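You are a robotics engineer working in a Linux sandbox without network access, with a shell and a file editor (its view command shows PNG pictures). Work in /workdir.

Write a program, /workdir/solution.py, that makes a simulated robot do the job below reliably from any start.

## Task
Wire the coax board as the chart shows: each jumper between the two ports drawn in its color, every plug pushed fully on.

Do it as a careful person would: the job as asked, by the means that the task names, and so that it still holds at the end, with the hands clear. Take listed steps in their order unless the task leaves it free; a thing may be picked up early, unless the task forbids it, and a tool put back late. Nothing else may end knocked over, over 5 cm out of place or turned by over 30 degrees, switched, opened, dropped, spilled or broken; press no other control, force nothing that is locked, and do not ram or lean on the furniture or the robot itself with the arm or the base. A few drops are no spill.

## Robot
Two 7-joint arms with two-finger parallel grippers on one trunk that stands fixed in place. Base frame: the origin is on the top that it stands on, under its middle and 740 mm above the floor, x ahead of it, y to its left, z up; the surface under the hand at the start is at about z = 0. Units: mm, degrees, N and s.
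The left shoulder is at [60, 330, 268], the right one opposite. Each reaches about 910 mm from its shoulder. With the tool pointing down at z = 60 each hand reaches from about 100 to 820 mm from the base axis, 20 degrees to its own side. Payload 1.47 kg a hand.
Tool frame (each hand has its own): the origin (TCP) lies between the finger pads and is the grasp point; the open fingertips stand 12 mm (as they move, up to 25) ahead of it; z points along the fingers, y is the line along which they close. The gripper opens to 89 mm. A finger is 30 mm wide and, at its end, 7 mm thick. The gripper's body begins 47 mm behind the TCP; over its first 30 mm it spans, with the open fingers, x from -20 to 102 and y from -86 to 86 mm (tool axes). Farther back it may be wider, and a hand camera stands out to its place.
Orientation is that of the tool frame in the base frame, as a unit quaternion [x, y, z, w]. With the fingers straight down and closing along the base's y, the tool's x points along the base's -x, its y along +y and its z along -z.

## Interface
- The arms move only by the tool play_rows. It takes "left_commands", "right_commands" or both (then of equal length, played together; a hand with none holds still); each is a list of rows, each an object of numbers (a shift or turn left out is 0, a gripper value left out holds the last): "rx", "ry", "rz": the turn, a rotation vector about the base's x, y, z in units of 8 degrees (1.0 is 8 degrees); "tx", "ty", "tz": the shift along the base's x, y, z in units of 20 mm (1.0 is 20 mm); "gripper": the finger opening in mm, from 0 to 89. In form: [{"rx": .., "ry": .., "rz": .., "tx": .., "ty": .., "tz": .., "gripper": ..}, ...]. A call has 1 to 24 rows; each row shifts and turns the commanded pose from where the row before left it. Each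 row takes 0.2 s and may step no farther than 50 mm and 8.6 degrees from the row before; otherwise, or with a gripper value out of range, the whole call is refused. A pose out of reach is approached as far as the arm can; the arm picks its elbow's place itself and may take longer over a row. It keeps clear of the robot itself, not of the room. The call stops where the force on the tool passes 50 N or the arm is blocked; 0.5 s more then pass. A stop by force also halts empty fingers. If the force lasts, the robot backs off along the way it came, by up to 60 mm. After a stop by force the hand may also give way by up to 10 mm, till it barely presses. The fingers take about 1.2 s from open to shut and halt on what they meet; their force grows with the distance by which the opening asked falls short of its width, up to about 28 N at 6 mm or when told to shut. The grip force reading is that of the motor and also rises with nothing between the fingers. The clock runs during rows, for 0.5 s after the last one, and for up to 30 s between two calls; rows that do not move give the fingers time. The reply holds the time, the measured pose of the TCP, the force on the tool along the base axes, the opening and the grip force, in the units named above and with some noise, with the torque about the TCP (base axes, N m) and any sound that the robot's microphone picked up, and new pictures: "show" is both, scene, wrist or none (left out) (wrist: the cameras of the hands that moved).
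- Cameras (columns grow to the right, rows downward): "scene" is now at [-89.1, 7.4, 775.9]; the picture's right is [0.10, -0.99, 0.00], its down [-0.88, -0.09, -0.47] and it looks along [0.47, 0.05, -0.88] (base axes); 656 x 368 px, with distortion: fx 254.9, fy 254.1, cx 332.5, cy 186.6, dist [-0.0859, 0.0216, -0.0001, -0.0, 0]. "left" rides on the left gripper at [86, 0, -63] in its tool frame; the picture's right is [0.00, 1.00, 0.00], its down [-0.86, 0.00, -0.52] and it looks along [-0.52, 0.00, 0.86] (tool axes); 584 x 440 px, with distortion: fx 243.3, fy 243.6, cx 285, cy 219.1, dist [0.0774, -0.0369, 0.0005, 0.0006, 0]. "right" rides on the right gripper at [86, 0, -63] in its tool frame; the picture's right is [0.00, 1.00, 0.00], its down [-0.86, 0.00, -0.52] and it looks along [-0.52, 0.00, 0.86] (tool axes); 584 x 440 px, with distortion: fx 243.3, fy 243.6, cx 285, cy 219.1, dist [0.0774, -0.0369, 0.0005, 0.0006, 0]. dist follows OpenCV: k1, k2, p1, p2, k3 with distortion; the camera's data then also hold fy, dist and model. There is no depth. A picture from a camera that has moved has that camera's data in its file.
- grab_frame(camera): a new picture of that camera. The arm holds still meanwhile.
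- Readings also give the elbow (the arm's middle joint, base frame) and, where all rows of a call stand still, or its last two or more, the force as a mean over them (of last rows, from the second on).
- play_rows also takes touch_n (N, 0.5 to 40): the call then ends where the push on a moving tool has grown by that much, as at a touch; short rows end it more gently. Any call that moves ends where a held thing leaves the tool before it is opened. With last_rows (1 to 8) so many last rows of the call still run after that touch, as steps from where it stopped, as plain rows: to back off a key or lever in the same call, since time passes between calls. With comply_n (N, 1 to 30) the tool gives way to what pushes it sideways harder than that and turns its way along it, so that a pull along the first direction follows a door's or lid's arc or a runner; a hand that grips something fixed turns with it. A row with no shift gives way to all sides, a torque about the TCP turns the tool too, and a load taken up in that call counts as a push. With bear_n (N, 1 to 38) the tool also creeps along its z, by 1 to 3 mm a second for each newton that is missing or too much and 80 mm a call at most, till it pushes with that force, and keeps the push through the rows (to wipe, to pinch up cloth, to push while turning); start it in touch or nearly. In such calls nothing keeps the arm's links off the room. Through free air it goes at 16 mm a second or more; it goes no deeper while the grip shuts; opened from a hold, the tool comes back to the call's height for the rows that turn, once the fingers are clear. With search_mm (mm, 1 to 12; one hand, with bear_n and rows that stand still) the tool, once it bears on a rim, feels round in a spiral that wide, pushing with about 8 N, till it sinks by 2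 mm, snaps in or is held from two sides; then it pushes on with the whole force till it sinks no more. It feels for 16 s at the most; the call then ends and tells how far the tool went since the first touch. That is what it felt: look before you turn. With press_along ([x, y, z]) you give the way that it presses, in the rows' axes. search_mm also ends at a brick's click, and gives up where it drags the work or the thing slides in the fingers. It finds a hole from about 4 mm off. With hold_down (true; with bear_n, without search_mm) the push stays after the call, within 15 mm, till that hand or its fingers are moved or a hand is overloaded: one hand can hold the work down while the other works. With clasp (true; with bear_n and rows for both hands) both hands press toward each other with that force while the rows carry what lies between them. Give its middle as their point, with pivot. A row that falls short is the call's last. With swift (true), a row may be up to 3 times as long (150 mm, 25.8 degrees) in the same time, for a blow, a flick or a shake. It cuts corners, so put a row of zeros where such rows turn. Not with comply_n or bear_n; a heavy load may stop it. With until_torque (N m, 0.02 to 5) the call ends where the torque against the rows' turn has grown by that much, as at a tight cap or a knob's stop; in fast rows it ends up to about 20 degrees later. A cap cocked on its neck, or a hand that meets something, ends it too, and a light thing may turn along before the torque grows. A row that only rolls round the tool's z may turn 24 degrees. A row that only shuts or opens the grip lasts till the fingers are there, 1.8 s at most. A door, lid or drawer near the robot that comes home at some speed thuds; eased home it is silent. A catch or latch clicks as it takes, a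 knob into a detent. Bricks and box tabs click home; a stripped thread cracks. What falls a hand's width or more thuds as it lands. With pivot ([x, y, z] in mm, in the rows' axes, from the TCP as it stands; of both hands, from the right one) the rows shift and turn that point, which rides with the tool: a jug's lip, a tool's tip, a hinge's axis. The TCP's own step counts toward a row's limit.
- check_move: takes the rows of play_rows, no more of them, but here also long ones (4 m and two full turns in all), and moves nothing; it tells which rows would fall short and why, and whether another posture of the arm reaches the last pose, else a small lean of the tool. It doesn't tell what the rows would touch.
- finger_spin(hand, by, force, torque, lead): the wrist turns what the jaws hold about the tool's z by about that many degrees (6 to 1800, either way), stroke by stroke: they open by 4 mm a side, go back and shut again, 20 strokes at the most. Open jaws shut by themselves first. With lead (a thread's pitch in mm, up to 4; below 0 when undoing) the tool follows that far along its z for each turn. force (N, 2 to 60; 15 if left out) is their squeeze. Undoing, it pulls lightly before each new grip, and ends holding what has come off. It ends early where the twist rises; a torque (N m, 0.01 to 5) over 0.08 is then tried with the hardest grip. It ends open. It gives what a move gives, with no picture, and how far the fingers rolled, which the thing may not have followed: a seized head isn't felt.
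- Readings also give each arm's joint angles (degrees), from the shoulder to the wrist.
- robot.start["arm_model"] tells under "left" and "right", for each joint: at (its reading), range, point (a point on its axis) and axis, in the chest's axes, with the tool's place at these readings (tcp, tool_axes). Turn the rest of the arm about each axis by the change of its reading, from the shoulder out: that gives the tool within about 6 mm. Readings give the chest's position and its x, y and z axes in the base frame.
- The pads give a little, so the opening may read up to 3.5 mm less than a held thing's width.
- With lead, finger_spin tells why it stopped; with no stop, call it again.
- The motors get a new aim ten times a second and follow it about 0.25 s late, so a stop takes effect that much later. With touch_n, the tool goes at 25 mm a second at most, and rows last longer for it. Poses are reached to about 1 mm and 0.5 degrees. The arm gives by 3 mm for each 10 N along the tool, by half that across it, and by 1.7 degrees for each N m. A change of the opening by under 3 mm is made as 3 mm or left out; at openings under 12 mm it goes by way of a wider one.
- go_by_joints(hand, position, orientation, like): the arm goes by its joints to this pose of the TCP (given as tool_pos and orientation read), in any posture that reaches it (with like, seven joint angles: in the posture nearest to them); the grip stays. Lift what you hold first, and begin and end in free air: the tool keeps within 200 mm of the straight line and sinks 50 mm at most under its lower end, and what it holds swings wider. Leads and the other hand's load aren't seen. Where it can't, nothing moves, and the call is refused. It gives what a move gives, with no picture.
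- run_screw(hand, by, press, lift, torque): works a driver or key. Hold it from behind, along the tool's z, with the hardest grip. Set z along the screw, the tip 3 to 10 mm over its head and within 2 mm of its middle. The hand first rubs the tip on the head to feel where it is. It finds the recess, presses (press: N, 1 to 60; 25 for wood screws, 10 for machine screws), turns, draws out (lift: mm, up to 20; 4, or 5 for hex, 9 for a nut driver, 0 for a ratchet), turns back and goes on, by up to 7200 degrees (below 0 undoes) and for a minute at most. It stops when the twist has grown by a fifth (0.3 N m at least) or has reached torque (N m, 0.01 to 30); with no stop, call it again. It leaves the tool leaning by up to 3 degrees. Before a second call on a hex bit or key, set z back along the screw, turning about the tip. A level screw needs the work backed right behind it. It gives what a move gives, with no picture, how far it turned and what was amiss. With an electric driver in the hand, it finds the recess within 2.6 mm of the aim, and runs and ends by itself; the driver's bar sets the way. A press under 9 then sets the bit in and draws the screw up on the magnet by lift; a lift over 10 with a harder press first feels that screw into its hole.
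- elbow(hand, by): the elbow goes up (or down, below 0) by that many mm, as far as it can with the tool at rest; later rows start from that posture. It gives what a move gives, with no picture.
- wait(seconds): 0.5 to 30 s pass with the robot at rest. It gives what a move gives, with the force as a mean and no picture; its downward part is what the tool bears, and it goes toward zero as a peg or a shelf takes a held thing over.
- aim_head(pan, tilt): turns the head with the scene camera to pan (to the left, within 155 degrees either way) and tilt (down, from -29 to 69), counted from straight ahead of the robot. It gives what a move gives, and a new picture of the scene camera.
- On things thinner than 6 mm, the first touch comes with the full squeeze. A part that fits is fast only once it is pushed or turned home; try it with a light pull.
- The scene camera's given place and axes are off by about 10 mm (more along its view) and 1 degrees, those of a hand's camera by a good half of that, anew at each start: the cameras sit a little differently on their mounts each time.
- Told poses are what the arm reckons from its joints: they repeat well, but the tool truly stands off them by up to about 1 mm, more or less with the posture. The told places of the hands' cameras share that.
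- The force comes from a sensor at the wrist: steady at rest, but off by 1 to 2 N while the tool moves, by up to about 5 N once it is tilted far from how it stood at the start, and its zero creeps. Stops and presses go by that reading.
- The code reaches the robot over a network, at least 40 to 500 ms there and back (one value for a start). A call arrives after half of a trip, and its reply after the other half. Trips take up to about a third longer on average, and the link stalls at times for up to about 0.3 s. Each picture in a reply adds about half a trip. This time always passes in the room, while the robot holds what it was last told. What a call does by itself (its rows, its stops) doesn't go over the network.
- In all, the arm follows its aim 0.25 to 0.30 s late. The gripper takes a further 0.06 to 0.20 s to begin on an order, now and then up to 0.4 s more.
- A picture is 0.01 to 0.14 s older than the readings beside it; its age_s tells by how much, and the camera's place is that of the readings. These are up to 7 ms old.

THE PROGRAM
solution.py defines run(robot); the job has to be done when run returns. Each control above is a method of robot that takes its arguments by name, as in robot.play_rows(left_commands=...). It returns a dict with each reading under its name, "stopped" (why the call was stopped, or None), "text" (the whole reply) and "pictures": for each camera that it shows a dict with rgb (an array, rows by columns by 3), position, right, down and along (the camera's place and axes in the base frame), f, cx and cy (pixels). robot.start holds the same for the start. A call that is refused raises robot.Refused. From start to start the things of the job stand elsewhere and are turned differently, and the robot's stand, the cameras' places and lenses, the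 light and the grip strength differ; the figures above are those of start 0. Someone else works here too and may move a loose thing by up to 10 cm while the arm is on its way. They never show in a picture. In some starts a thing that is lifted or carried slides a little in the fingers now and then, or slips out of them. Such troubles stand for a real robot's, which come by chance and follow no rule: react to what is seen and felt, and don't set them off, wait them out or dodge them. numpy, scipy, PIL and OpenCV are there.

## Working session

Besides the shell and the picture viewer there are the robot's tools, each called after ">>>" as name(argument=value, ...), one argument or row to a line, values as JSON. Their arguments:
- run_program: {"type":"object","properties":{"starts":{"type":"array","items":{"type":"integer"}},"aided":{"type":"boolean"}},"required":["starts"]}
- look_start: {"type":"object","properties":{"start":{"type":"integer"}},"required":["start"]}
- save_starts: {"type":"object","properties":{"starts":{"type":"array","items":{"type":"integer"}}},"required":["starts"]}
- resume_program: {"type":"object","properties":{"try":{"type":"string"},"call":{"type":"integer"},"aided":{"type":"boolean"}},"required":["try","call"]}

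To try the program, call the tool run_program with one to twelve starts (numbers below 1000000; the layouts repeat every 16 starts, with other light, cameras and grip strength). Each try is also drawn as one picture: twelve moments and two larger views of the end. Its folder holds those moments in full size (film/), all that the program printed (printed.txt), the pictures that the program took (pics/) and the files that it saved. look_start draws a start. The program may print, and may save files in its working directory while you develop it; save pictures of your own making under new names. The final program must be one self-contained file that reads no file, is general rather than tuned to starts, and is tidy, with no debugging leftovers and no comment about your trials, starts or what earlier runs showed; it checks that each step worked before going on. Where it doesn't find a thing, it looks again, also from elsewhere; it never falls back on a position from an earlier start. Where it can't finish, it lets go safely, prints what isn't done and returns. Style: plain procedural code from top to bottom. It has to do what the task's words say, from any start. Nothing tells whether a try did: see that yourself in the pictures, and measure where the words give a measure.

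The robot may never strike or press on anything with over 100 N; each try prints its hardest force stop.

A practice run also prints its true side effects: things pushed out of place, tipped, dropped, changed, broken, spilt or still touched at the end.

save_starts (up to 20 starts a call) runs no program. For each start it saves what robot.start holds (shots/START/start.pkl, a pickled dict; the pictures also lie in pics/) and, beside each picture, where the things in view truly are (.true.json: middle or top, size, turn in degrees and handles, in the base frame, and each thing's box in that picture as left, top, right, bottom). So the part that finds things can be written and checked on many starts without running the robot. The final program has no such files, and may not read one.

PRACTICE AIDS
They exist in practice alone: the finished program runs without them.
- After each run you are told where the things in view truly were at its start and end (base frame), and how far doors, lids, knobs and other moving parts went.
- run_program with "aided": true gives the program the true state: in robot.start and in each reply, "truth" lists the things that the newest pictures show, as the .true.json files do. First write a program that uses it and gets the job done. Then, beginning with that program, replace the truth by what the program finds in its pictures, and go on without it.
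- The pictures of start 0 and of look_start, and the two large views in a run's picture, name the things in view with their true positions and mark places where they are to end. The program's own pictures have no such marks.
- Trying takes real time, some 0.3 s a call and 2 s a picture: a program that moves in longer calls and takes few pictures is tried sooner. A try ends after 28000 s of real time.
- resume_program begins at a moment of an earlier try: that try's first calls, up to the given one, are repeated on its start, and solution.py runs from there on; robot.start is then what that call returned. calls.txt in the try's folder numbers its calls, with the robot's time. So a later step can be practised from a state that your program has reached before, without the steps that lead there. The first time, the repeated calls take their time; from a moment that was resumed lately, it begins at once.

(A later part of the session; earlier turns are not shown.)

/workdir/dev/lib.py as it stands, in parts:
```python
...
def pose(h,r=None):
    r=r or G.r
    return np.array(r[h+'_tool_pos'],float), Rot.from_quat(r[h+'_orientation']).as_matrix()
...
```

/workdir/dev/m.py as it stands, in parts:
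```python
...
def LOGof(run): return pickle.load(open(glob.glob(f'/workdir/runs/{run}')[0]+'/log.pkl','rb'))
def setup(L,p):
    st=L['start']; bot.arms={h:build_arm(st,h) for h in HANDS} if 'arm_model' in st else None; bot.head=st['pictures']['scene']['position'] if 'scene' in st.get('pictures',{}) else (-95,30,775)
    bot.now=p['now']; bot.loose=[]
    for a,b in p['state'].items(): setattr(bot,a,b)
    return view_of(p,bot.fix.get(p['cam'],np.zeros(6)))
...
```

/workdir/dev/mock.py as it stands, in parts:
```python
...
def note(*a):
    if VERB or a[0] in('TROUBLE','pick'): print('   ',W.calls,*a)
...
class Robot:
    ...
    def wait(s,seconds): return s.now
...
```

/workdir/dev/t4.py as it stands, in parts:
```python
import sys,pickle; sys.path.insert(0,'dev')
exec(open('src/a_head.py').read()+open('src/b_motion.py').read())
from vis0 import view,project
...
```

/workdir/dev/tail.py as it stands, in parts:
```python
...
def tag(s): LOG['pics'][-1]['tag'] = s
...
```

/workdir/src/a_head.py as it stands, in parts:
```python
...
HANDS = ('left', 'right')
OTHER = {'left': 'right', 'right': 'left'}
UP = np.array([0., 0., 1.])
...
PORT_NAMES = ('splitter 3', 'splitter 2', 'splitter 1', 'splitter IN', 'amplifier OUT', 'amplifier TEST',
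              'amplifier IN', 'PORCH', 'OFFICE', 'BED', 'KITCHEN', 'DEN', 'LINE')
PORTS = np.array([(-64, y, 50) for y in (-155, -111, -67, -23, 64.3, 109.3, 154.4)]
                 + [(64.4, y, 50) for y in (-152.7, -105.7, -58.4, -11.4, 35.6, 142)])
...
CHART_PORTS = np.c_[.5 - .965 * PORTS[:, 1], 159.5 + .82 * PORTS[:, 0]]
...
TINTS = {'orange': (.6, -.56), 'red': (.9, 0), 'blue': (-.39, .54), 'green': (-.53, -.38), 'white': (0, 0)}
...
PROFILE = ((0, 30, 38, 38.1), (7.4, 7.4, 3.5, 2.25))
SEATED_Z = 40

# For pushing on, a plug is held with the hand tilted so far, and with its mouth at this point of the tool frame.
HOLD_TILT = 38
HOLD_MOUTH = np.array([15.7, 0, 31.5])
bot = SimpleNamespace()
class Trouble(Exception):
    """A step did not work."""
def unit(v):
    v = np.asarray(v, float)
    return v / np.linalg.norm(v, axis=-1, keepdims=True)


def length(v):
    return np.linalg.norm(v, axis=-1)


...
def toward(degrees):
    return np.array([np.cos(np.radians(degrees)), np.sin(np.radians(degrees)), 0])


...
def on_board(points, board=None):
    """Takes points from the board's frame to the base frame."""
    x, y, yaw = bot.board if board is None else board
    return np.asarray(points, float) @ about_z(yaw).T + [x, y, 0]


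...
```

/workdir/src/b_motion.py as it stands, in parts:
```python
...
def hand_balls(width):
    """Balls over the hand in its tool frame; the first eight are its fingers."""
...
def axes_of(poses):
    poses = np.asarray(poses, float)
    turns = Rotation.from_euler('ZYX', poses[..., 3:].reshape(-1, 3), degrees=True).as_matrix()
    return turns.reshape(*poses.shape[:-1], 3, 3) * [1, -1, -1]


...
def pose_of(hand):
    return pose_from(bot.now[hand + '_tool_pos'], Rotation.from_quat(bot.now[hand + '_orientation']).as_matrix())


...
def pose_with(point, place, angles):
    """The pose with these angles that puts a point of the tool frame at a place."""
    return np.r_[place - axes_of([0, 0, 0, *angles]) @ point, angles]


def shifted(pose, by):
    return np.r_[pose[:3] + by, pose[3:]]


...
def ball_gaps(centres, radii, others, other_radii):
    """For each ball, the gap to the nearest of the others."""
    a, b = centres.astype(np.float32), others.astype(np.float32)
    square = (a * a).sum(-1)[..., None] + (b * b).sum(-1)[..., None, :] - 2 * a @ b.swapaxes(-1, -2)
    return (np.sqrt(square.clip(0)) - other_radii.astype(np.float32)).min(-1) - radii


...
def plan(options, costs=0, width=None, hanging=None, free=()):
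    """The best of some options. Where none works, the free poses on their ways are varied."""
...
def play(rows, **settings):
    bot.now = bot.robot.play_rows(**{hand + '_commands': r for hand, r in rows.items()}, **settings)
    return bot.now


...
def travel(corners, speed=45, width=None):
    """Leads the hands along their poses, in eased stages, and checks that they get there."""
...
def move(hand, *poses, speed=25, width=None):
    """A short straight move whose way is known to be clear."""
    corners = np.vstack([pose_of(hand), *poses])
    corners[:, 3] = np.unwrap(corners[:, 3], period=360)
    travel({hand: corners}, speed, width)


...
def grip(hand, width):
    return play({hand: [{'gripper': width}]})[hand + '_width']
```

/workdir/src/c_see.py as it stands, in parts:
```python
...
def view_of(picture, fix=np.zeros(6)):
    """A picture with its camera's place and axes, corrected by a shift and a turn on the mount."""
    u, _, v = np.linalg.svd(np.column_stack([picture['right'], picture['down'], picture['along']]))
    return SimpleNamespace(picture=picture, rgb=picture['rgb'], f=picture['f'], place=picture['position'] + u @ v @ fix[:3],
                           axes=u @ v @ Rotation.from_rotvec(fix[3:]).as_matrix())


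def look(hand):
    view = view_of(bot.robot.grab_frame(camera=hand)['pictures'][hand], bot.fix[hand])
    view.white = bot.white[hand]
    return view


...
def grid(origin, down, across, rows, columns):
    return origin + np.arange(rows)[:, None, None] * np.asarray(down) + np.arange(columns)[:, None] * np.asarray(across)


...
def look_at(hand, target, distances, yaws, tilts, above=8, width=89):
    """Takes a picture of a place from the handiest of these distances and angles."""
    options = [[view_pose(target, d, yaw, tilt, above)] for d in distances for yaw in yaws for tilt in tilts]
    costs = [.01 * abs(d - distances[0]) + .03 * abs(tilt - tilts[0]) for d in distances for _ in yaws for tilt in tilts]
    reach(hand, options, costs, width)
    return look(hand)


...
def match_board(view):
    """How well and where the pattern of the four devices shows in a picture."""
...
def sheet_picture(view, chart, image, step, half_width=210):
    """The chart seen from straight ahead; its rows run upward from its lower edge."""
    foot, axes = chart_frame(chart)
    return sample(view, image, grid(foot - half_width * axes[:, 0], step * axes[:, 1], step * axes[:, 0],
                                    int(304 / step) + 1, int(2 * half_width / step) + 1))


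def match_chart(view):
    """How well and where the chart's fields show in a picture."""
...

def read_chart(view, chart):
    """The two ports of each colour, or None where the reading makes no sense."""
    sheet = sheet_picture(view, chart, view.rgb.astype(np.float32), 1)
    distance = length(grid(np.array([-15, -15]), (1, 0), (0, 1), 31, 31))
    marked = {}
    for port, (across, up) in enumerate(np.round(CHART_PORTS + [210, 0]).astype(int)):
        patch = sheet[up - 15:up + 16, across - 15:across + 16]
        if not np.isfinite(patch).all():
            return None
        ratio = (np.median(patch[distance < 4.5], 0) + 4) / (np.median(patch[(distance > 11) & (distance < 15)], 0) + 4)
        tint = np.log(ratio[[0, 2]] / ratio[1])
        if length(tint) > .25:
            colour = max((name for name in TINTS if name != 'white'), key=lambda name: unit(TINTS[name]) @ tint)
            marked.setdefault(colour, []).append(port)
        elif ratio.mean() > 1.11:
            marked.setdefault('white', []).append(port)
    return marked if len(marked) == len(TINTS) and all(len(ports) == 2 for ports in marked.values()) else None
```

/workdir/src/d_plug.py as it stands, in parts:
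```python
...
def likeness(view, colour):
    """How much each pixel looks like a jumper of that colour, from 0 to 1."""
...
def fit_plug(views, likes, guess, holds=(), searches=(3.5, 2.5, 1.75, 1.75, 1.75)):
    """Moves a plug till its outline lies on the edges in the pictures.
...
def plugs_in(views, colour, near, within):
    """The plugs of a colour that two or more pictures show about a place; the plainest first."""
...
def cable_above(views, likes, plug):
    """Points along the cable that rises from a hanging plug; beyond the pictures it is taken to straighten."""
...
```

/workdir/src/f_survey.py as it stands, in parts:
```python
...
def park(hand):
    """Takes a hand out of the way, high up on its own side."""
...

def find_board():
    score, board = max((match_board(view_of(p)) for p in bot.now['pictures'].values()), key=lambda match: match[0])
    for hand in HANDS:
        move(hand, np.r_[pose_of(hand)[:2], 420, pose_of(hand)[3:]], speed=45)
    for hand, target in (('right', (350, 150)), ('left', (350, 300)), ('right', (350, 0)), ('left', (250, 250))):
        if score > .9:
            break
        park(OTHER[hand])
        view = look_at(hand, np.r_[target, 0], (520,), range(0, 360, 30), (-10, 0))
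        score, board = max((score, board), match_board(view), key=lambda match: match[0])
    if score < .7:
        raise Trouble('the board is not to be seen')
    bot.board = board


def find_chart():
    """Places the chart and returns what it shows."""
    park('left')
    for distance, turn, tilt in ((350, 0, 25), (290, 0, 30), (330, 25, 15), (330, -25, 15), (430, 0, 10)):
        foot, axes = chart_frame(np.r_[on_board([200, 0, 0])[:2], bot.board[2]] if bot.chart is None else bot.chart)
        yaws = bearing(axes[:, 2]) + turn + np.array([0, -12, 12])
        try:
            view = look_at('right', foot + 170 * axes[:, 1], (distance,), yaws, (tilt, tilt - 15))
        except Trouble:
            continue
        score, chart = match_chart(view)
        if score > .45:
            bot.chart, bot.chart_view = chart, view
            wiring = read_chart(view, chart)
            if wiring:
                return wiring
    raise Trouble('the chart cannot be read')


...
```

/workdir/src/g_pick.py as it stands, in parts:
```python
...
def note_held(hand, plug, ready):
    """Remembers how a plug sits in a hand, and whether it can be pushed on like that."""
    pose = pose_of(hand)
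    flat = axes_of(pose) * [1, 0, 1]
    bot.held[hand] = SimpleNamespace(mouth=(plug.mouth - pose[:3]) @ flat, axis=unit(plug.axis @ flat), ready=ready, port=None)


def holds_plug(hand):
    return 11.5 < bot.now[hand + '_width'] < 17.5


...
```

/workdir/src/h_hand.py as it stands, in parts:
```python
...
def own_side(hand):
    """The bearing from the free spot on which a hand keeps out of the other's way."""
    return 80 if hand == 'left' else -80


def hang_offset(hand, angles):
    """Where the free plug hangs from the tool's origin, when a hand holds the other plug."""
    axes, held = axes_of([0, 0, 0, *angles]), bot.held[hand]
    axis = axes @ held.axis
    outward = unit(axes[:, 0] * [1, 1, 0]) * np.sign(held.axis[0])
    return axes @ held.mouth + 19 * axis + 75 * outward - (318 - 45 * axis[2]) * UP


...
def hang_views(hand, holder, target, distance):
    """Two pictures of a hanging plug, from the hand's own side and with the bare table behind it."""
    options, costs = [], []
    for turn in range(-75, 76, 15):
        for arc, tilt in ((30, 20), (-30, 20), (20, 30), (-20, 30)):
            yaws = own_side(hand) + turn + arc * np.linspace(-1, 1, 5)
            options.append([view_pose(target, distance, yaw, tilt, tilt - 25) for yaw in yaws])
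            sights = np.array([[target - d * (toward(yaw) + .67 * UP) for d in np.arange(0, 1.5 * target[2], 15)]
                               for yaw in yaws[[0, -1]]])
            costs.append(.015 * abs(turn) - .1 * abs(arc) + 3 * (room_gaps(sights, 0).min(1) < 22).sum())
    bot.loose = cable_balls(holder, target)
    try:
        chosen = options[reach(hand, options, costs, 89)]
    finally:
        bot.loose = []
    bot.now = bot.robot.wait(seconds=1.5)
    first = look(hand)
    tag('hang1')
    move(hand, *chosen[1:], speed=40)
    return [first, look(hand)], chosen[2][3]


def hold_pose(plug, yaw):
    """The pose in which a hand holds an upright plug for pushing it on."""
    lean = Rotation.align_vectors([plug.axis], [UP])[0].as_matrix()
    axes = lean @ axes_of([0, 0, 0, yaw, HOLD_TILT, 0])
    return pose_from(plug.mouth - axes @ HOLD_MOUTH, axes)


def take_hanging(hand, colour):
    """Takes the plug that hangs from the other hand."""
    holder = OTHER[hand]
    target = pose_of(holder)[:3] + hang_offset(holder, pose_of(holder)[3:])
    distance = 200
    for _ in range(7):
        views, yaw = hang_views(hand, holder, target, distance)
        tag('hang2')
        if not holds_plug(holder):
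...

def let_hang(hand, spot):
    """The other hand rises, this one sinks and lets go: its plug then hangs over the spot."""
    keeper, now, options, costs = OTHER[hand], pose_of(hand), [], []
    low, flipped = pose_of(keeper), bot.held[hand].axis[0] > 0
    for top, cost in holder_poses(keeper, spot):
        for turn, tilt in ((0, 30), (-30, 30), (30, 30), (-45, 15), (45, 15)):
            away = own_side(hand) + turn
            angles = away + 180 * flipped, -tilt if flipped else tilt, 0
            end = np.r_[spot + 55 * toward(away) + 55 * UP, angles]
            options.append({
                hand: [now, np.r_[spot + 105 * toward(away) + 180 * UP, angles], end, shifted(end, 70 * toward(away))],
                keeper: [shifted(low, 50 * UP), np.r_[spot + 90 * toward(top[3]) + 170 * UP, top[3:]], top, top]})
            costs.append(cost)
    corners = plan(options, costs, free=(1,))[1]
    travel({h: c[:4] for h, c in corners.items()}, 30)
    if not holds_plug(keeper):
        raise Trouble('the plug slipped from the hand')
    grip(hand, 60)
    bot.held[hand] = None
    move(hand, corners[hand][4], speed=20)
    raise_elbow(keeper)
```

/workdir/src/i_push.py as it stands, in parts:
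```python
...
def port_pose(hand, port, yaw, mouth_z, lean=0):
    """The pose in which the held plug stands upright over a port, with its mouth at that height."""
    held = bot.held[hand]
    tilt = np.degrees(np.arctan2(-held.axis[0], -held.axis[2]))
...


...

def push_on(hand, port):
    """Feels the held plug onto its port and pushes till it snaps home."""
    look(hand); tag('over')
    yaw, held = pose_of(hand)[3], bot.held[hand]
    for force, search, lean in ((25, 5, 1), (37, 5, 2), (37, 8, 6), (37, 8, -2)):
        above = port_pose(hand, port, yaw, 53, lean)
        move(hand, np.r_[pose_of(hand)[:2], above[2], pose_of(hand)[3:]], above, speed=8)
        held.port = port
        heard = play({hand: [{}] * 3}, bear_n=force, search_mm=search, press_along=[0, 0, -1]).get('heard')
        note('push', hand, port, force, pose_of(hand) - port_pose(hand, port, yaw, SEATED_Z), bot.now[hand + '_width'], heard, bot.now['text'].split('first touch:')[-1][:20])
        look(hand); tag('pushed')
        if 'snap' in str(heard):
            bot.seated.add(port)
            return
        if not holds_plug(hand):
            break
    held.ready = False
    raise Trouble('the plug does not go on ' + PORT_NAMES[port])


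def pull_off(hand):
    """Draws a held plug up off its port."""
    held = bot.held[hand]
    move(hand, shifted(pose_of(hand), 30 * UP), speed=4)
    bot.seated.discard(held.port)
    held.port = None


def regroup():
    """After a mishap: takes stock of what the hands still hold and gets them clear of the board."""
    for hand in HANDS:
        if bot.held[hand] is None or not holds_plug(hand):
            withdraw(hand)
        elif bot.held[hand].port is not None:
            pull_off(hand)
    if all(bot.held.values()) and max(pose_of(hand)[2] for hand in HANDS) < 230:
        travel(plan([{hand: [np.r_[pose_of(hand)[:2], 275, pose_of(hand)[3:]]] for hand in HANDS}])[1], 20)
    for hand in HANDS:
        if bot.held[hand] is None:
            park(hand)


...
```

View /workdir/dev/a.png

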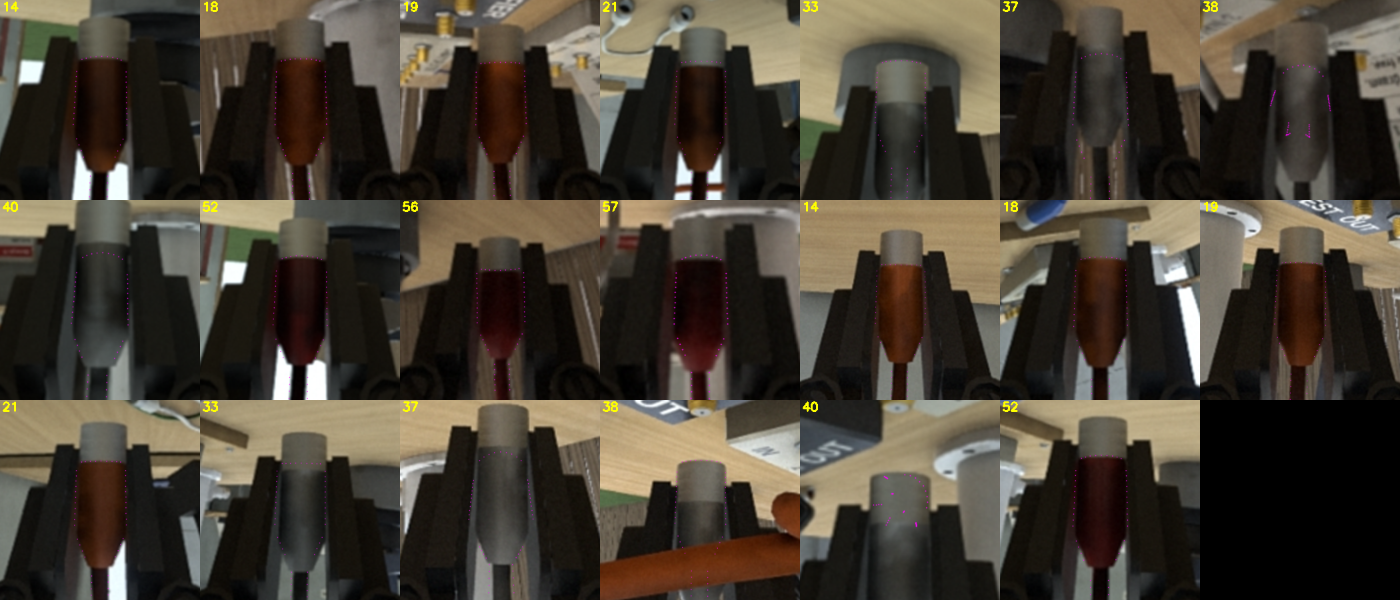

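```bash
cd /workdir && grep "play_rows stopped" runs/016_start16/notes.txt | sed 's/; the commanded.*heard/ heard/' | cut -c1-170 | tail -5; python3 - <<'E'
def sub(f,a,b):
    s=open(f).read(); assert s.count(a)==1,(f,a,s.count(a)); open(f,'w').write(s.replace(a,b))
s=open('src/f_survey.py').read()
a=s.index('def find_board'); b=s.index('def find_chart')
s=s[:a]+'''def find_board():
    """Places the board to within a few mm, from a picture that a hand takes from over it."""
    score, rough = max((match_board(view_of(p)) for p in bot.now['pictures'].values()), key=lambda match: match[0])
    for hand in HANDS:
        move(hand, np.r_[pose_of(hand)[:2], 420, pose_of(hand)[3:]], speed=45)
    park('left')
    for target in ([rough[:2]] if score > .6 else []) + [(350, 150), (300, 300), (350, 0)]:
        for distance in (400, 480):
            try:
                score, board = match_board(look_at('right', np.r_[target, 30], (distance,), range(0, 360, 20), (-20, -5)))
            except Trouble:
                continue
            note('board', score, rough, board); tag('board')
            if score > .85:
                bot.board = board
                return
    raise Trouble('the board is not to be seen')


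'''+s[b:]
s=s.replace('''returns what it shows."""\n    park('left')\n''','''returns what it shows."""\n''')
open('src/f_survey.py','w').write(s)
s=open('src/c_see.py').read()
a=s.index('def read_chart')
s=s[:a]+'''def read_chart(view, chart):
    """The two ports of each colour, or None where the reading makes no sense."""
    sheet = np.log(np.nan_to_num(sheet_picture(view, chart, view.rgb.astype(np.float32), 1)) + 4)
    distance = length(grid(np.array([-15, -15]), (1, 0), (0, 1), 31, 31))
    dot, ring = distance < 6, (distance > 11) & (distance < 15)
    contrast = length(cv2.filter2D(sheet, -1, dot / dot.sum() - ring / ring.sum()))
    layouts = [np.round((CHART_PORTS - [0, 160]) * scale + [210 + across, 160 + up]).astype(int)
               for scale in np.arange(.94, 1.07, .01) for across in range(-9, 10) for up in range(-7, 8)]
    marked = {}
    for port, (across, up) in enumerate(max(layouts, key=lambda layout: contrast[layout[:, 1], layout[:, 0]].sum())):
        patch = sheet[up - 15:up + 16, across - 15:across + 16]
        change = np.median(patch[distance < 4.5], 0) - np.median(patch[ring], 0)
        tint = change[[0, 2]] - change[1]
        if length(tint) > .25:
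            colour = max((name for name in TINTS if name != 'white'), key=lambda name: unit(TINTS[name]) @ tint)
            marked.setdefault(colour, []).append(port)
        elif change.mean() > .1:
            marked.setdefault('white', []).append(port)
    return marked if len(marked) == len(TINTS) and all(len(ports) == 2 for ports in marked.values()) else None


'''
open('src/c_see.py','w').write(s)

s=open('src/h_hand.py').read()
a=s.index('def take_hanging'); b=s.index('def let_hang')
s=s[:a]+'''def near_hanging(hand, plug, cable, yaw):
    """Brings the open hand near a hanging plug, from a side on which the cable is not in its way."""
    yaws = yaw + np.arange(-90, 91, 15)
    grasps = [hold_pose(plug, yaw) for yaw in yaws]
    options = [{hand: [shifted(pose, 55 * toward(yaw) + 25 * UP), pose, shifted(pose, 40 * UP)]} for yaw, pose in zip(yaws, grasps)]
    balls = hand_balls(46)[8:]
    gaps = np.array([ball_gaps((cable - pose[:3]) @ axes_of(pose), 0, balls[:, :3], balls[:, 3]).min() for pose in grasps])
    index, corners = plan(options, .02 * np.abs(yaws - own_side(hand)) + 8 * np.exp(-gaps / 6), 46)
    note('near', yaws[index], gaps[index].round())
    travel({hand: corners[hand][:2]}, 35, 46)
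    return yaws[index]


def take_hanging(hand, colour):
    """Takes the plug that hangs from the other hand."""
    holder = OTHER[hand]
    target = pose_of(holder)[:3] + hang_offset(holder, pose_of(holder)[3:])
    distance, lifts = 200, 0
    for _ in range(5):
        views, yaw = hang_views(hand, holder, target, distance)
        tag('hang2')
        likes = [likeness(view, colour) for view in views]
        plugs = plugs_in(views, colour, target, 130)
        note('hang', hand, target, pose_of(holder), [(p.middle, p.axis, round(p.match, 2), round(p.fit, 2)) for p in plugs])
        if not plugs or plugs[0].mouth[2] < 15:
            if lifts < 2:
                move(holder, shifted(pose_of(holder), 30 * UP), speed=10)
                target, lifts = target + 30 * UP, lifts + 1
            distance = 230
            continue
        plug, distance = plugs[0], 190
        far, target = length(plug.middle - target) > 55, plug.middle
        if far:
            continue
        yaw = near_hanging(hand, plug, cable_above(views, likes, plug), yaw)
        view = look(hand)
        tag('hang3')
        again = fit_plug(views + [view], likes + [likeness(view, colour)], plug)
        note('hang3', again.middle - plug.middle, again.axis, again.match, again.fit)
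        if again.fit < .6 or length(again.middle - plug.middle) > 2:
            continue
        grasp = hold_pose(again, yaw)
        move(hand, shifted(grasp, 25 * toward(yaw)), grasp, speed=12)
        look(hand); tag('open ' + colour)
        grip(hand, 0)
        note('took', bot.now[hand + '_width'], bot.now[hand + '_finger_force'])
        if holds_plug(hand):
            note_held(hand, again, True)
            look(hand); tag('held ' + colour)
            return
        grip(hand, 46)
        move(hand, shifted(grasp, 55 * toward(yaw) + 25 * UP))
    raise Trouble('the hanging plug could not be taken')


'''+s[b:]
open('src/h_hand.py','w').write(s)
sub('src/h_hand.py',"    bot.now = bot.robot.wait(seconds=1.5)\n","    bot.now = bot.robot.wait(seconds=1.5)\n    if not holds_plug(holder):\n        raise Trouble('the jumper slipped from the hand')\n")

s=open('src/i_push.py').read()
a=s.index('def push_on'); b=s.index('def pull_off')
s=s[:a]+'''def press(hand, force, **settings):
    """Pushes straight down with a force. Tells whether the plug snapped home."""
    reply = play({hand: [{}] * (3 if settings else 12)}, bear_n=force, press_along=[0, 0, -1], **settings)
    note('push', hand, force, settings, pose_of(hand)[:3] + axes_of(pose_of(hand)) @ HOLD_MOUTH, pose_of(hand)[3:], bot.now[hand + '_width'], reply.get('heard'), reply['text'].split('first touch:')[-1][:20])
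    look(hand); tag('pushed')
    return 'snap' in str(reply.get('heard'))


def press_collar(hand, port):
    """Presses a plug that stands part way on its port by its collar, where the fingers cannot slide."""
    top, yaw = on_board([*PORTS[port, :2], SEATED_Z + 47], bot.boards[hand]), pose_of(hand)[3]
    grip(hand, 24)
    move(hand, pose_with((0, 0, 25), top, (yaw, 25, 0)), speed=10)
    grip(hand, 6)
    return press(hand, 38)


def push_on(hand, port):
    """Feels the held plug onto its port and pushes till it snaps home."""
    look(hand); tag('over')
    yaw, held = pose_of(hand)[3], bot.held[hand]
    for search, lean in ((5, 1), (9, 4)):
        above = port_pose(hand, port, yaw, 54, lean)
        move(hand, np.r_[pose_of(hand)[:2], above[2], pose_of(hand)[3:]], above, speed=8)
        held.port = port
        snapped = press(hand, FIRST_PUSH, search_mm=search)
        sunk = above[2] - pose_of(hand)[2]
        if not snapped and 8 < sunk < 14:
            snapped = FIRST_PUSH > 20 and press(hand, 38) or press_collar(hand, port)
        if snapped:
            bot.seated.add(port)
            return
        if not holds_plug(hand):
            break
    held.ready = False
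    raise Trouble('the plug does not go on ' + PORT_NAMES[port])


'''+s[b:]
s=s.replace('''        travel(plan([{hand: [np.r_[pose_of(hand)[:2], 275, pose_of(hand)[3:]]] for hand in HANDS}])[1], 20)
''','''        lifts = {hand: [shifted(pose_of(hand), 40 * UP), np.r_[pose_of(hand)[:2], 250, pose_of(hand)[3], 20, 0]] for hand in HANDS}
        travel(plan([lifts], free=(1,))[1], 20)
''')
open('src/i_push.py','w').write(s)
sub('src/a_head.py',"SEATED_Z = 40\n","SEATED_Z = 40\nFIRST_PUSH = 28\n")
E
cd dev; python3 - <<'E'
from m import *
for r in ('016_start17','016_start22','016_start16','016_start19','012_start0','012_start13','013_start1'):
    L=LOGof(r); p=L['pics'][0]; v=setup(L,p); t=time.time(); sc,ch=match_chart(v); print(r,round(float(sc),2),read_chart(v,ch)=={'green':[0,9],'blue':[1,11],'red':[2,8],'white':[3,4],'orange':[6,12]},round(time.time()-t,1))
E
```

```text
[143 349s] play_rows stopped: stopped in row 3 (left hand): it sank and bears again, or is held from two sides heard: snap
[147 355s] play_rows stopped: stopped in row 3 (right hand): it sank and bears again, or is held from two sides heard: None
[150 365s] play_rows stopped: stopped in row 3 (right hand): it sank and bears again, or is held from two sides heard: snap
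[210 521s] play_rows stopped: stopped in row 3 (left hand): it sank and bears again, or is held from two sides heard: None
[213 542s] play_rows stopped: stopped in row 3 (left hand): it sank and bears again, or is held from two sides heard: None
016_start17 0.56 True 1.4
016_start22 0.57 True 1.4
016_start16 0.62 True 1.4
016_start19 0.6 True 1.4
012_start0 0.62 True 1.3
012_start13 0.61 True 1.3
013_start1 0.55 True 1.3
```

```bash
cd /workdir; ls; ls src dev; wc -l src/*.py
```

```text
dev
pics
runs
shots
solution.py
src
start0
dev:
__pycache__
a.png
b.png
build.sh
cam.py
held.py
kin.py
layouts.pkl
layouts.py
lib.py
m.py
m0.txt
m1.txt
mock.py
mock_extra.py
mont.py
mrun.sh
notes.sh
t1.py
t10.py
t11.py
t12.py
t13.py
t2.py
t3.py
t4.py
t5.py
t6.py
t7.py
t8.py
t9.py
tail.py
v.py
view.py
vis0.py
vt.py

src:
a_head.py
b_motion.py
c_see.py
d_plug.py
f_survey.py
g_pick.py
h_hand.py
i_push.py
z_run.py
   91 src/a_head.py
  362 src/b_motion.py
  205 src/c_see.py
  177 src/d_plug.py
   83 src/f_survey.py
  133 src/g_pick.py
  163 src/h_hand.py
  121 src/i_push.py
   26 src/z_run.py
 1361 total
```

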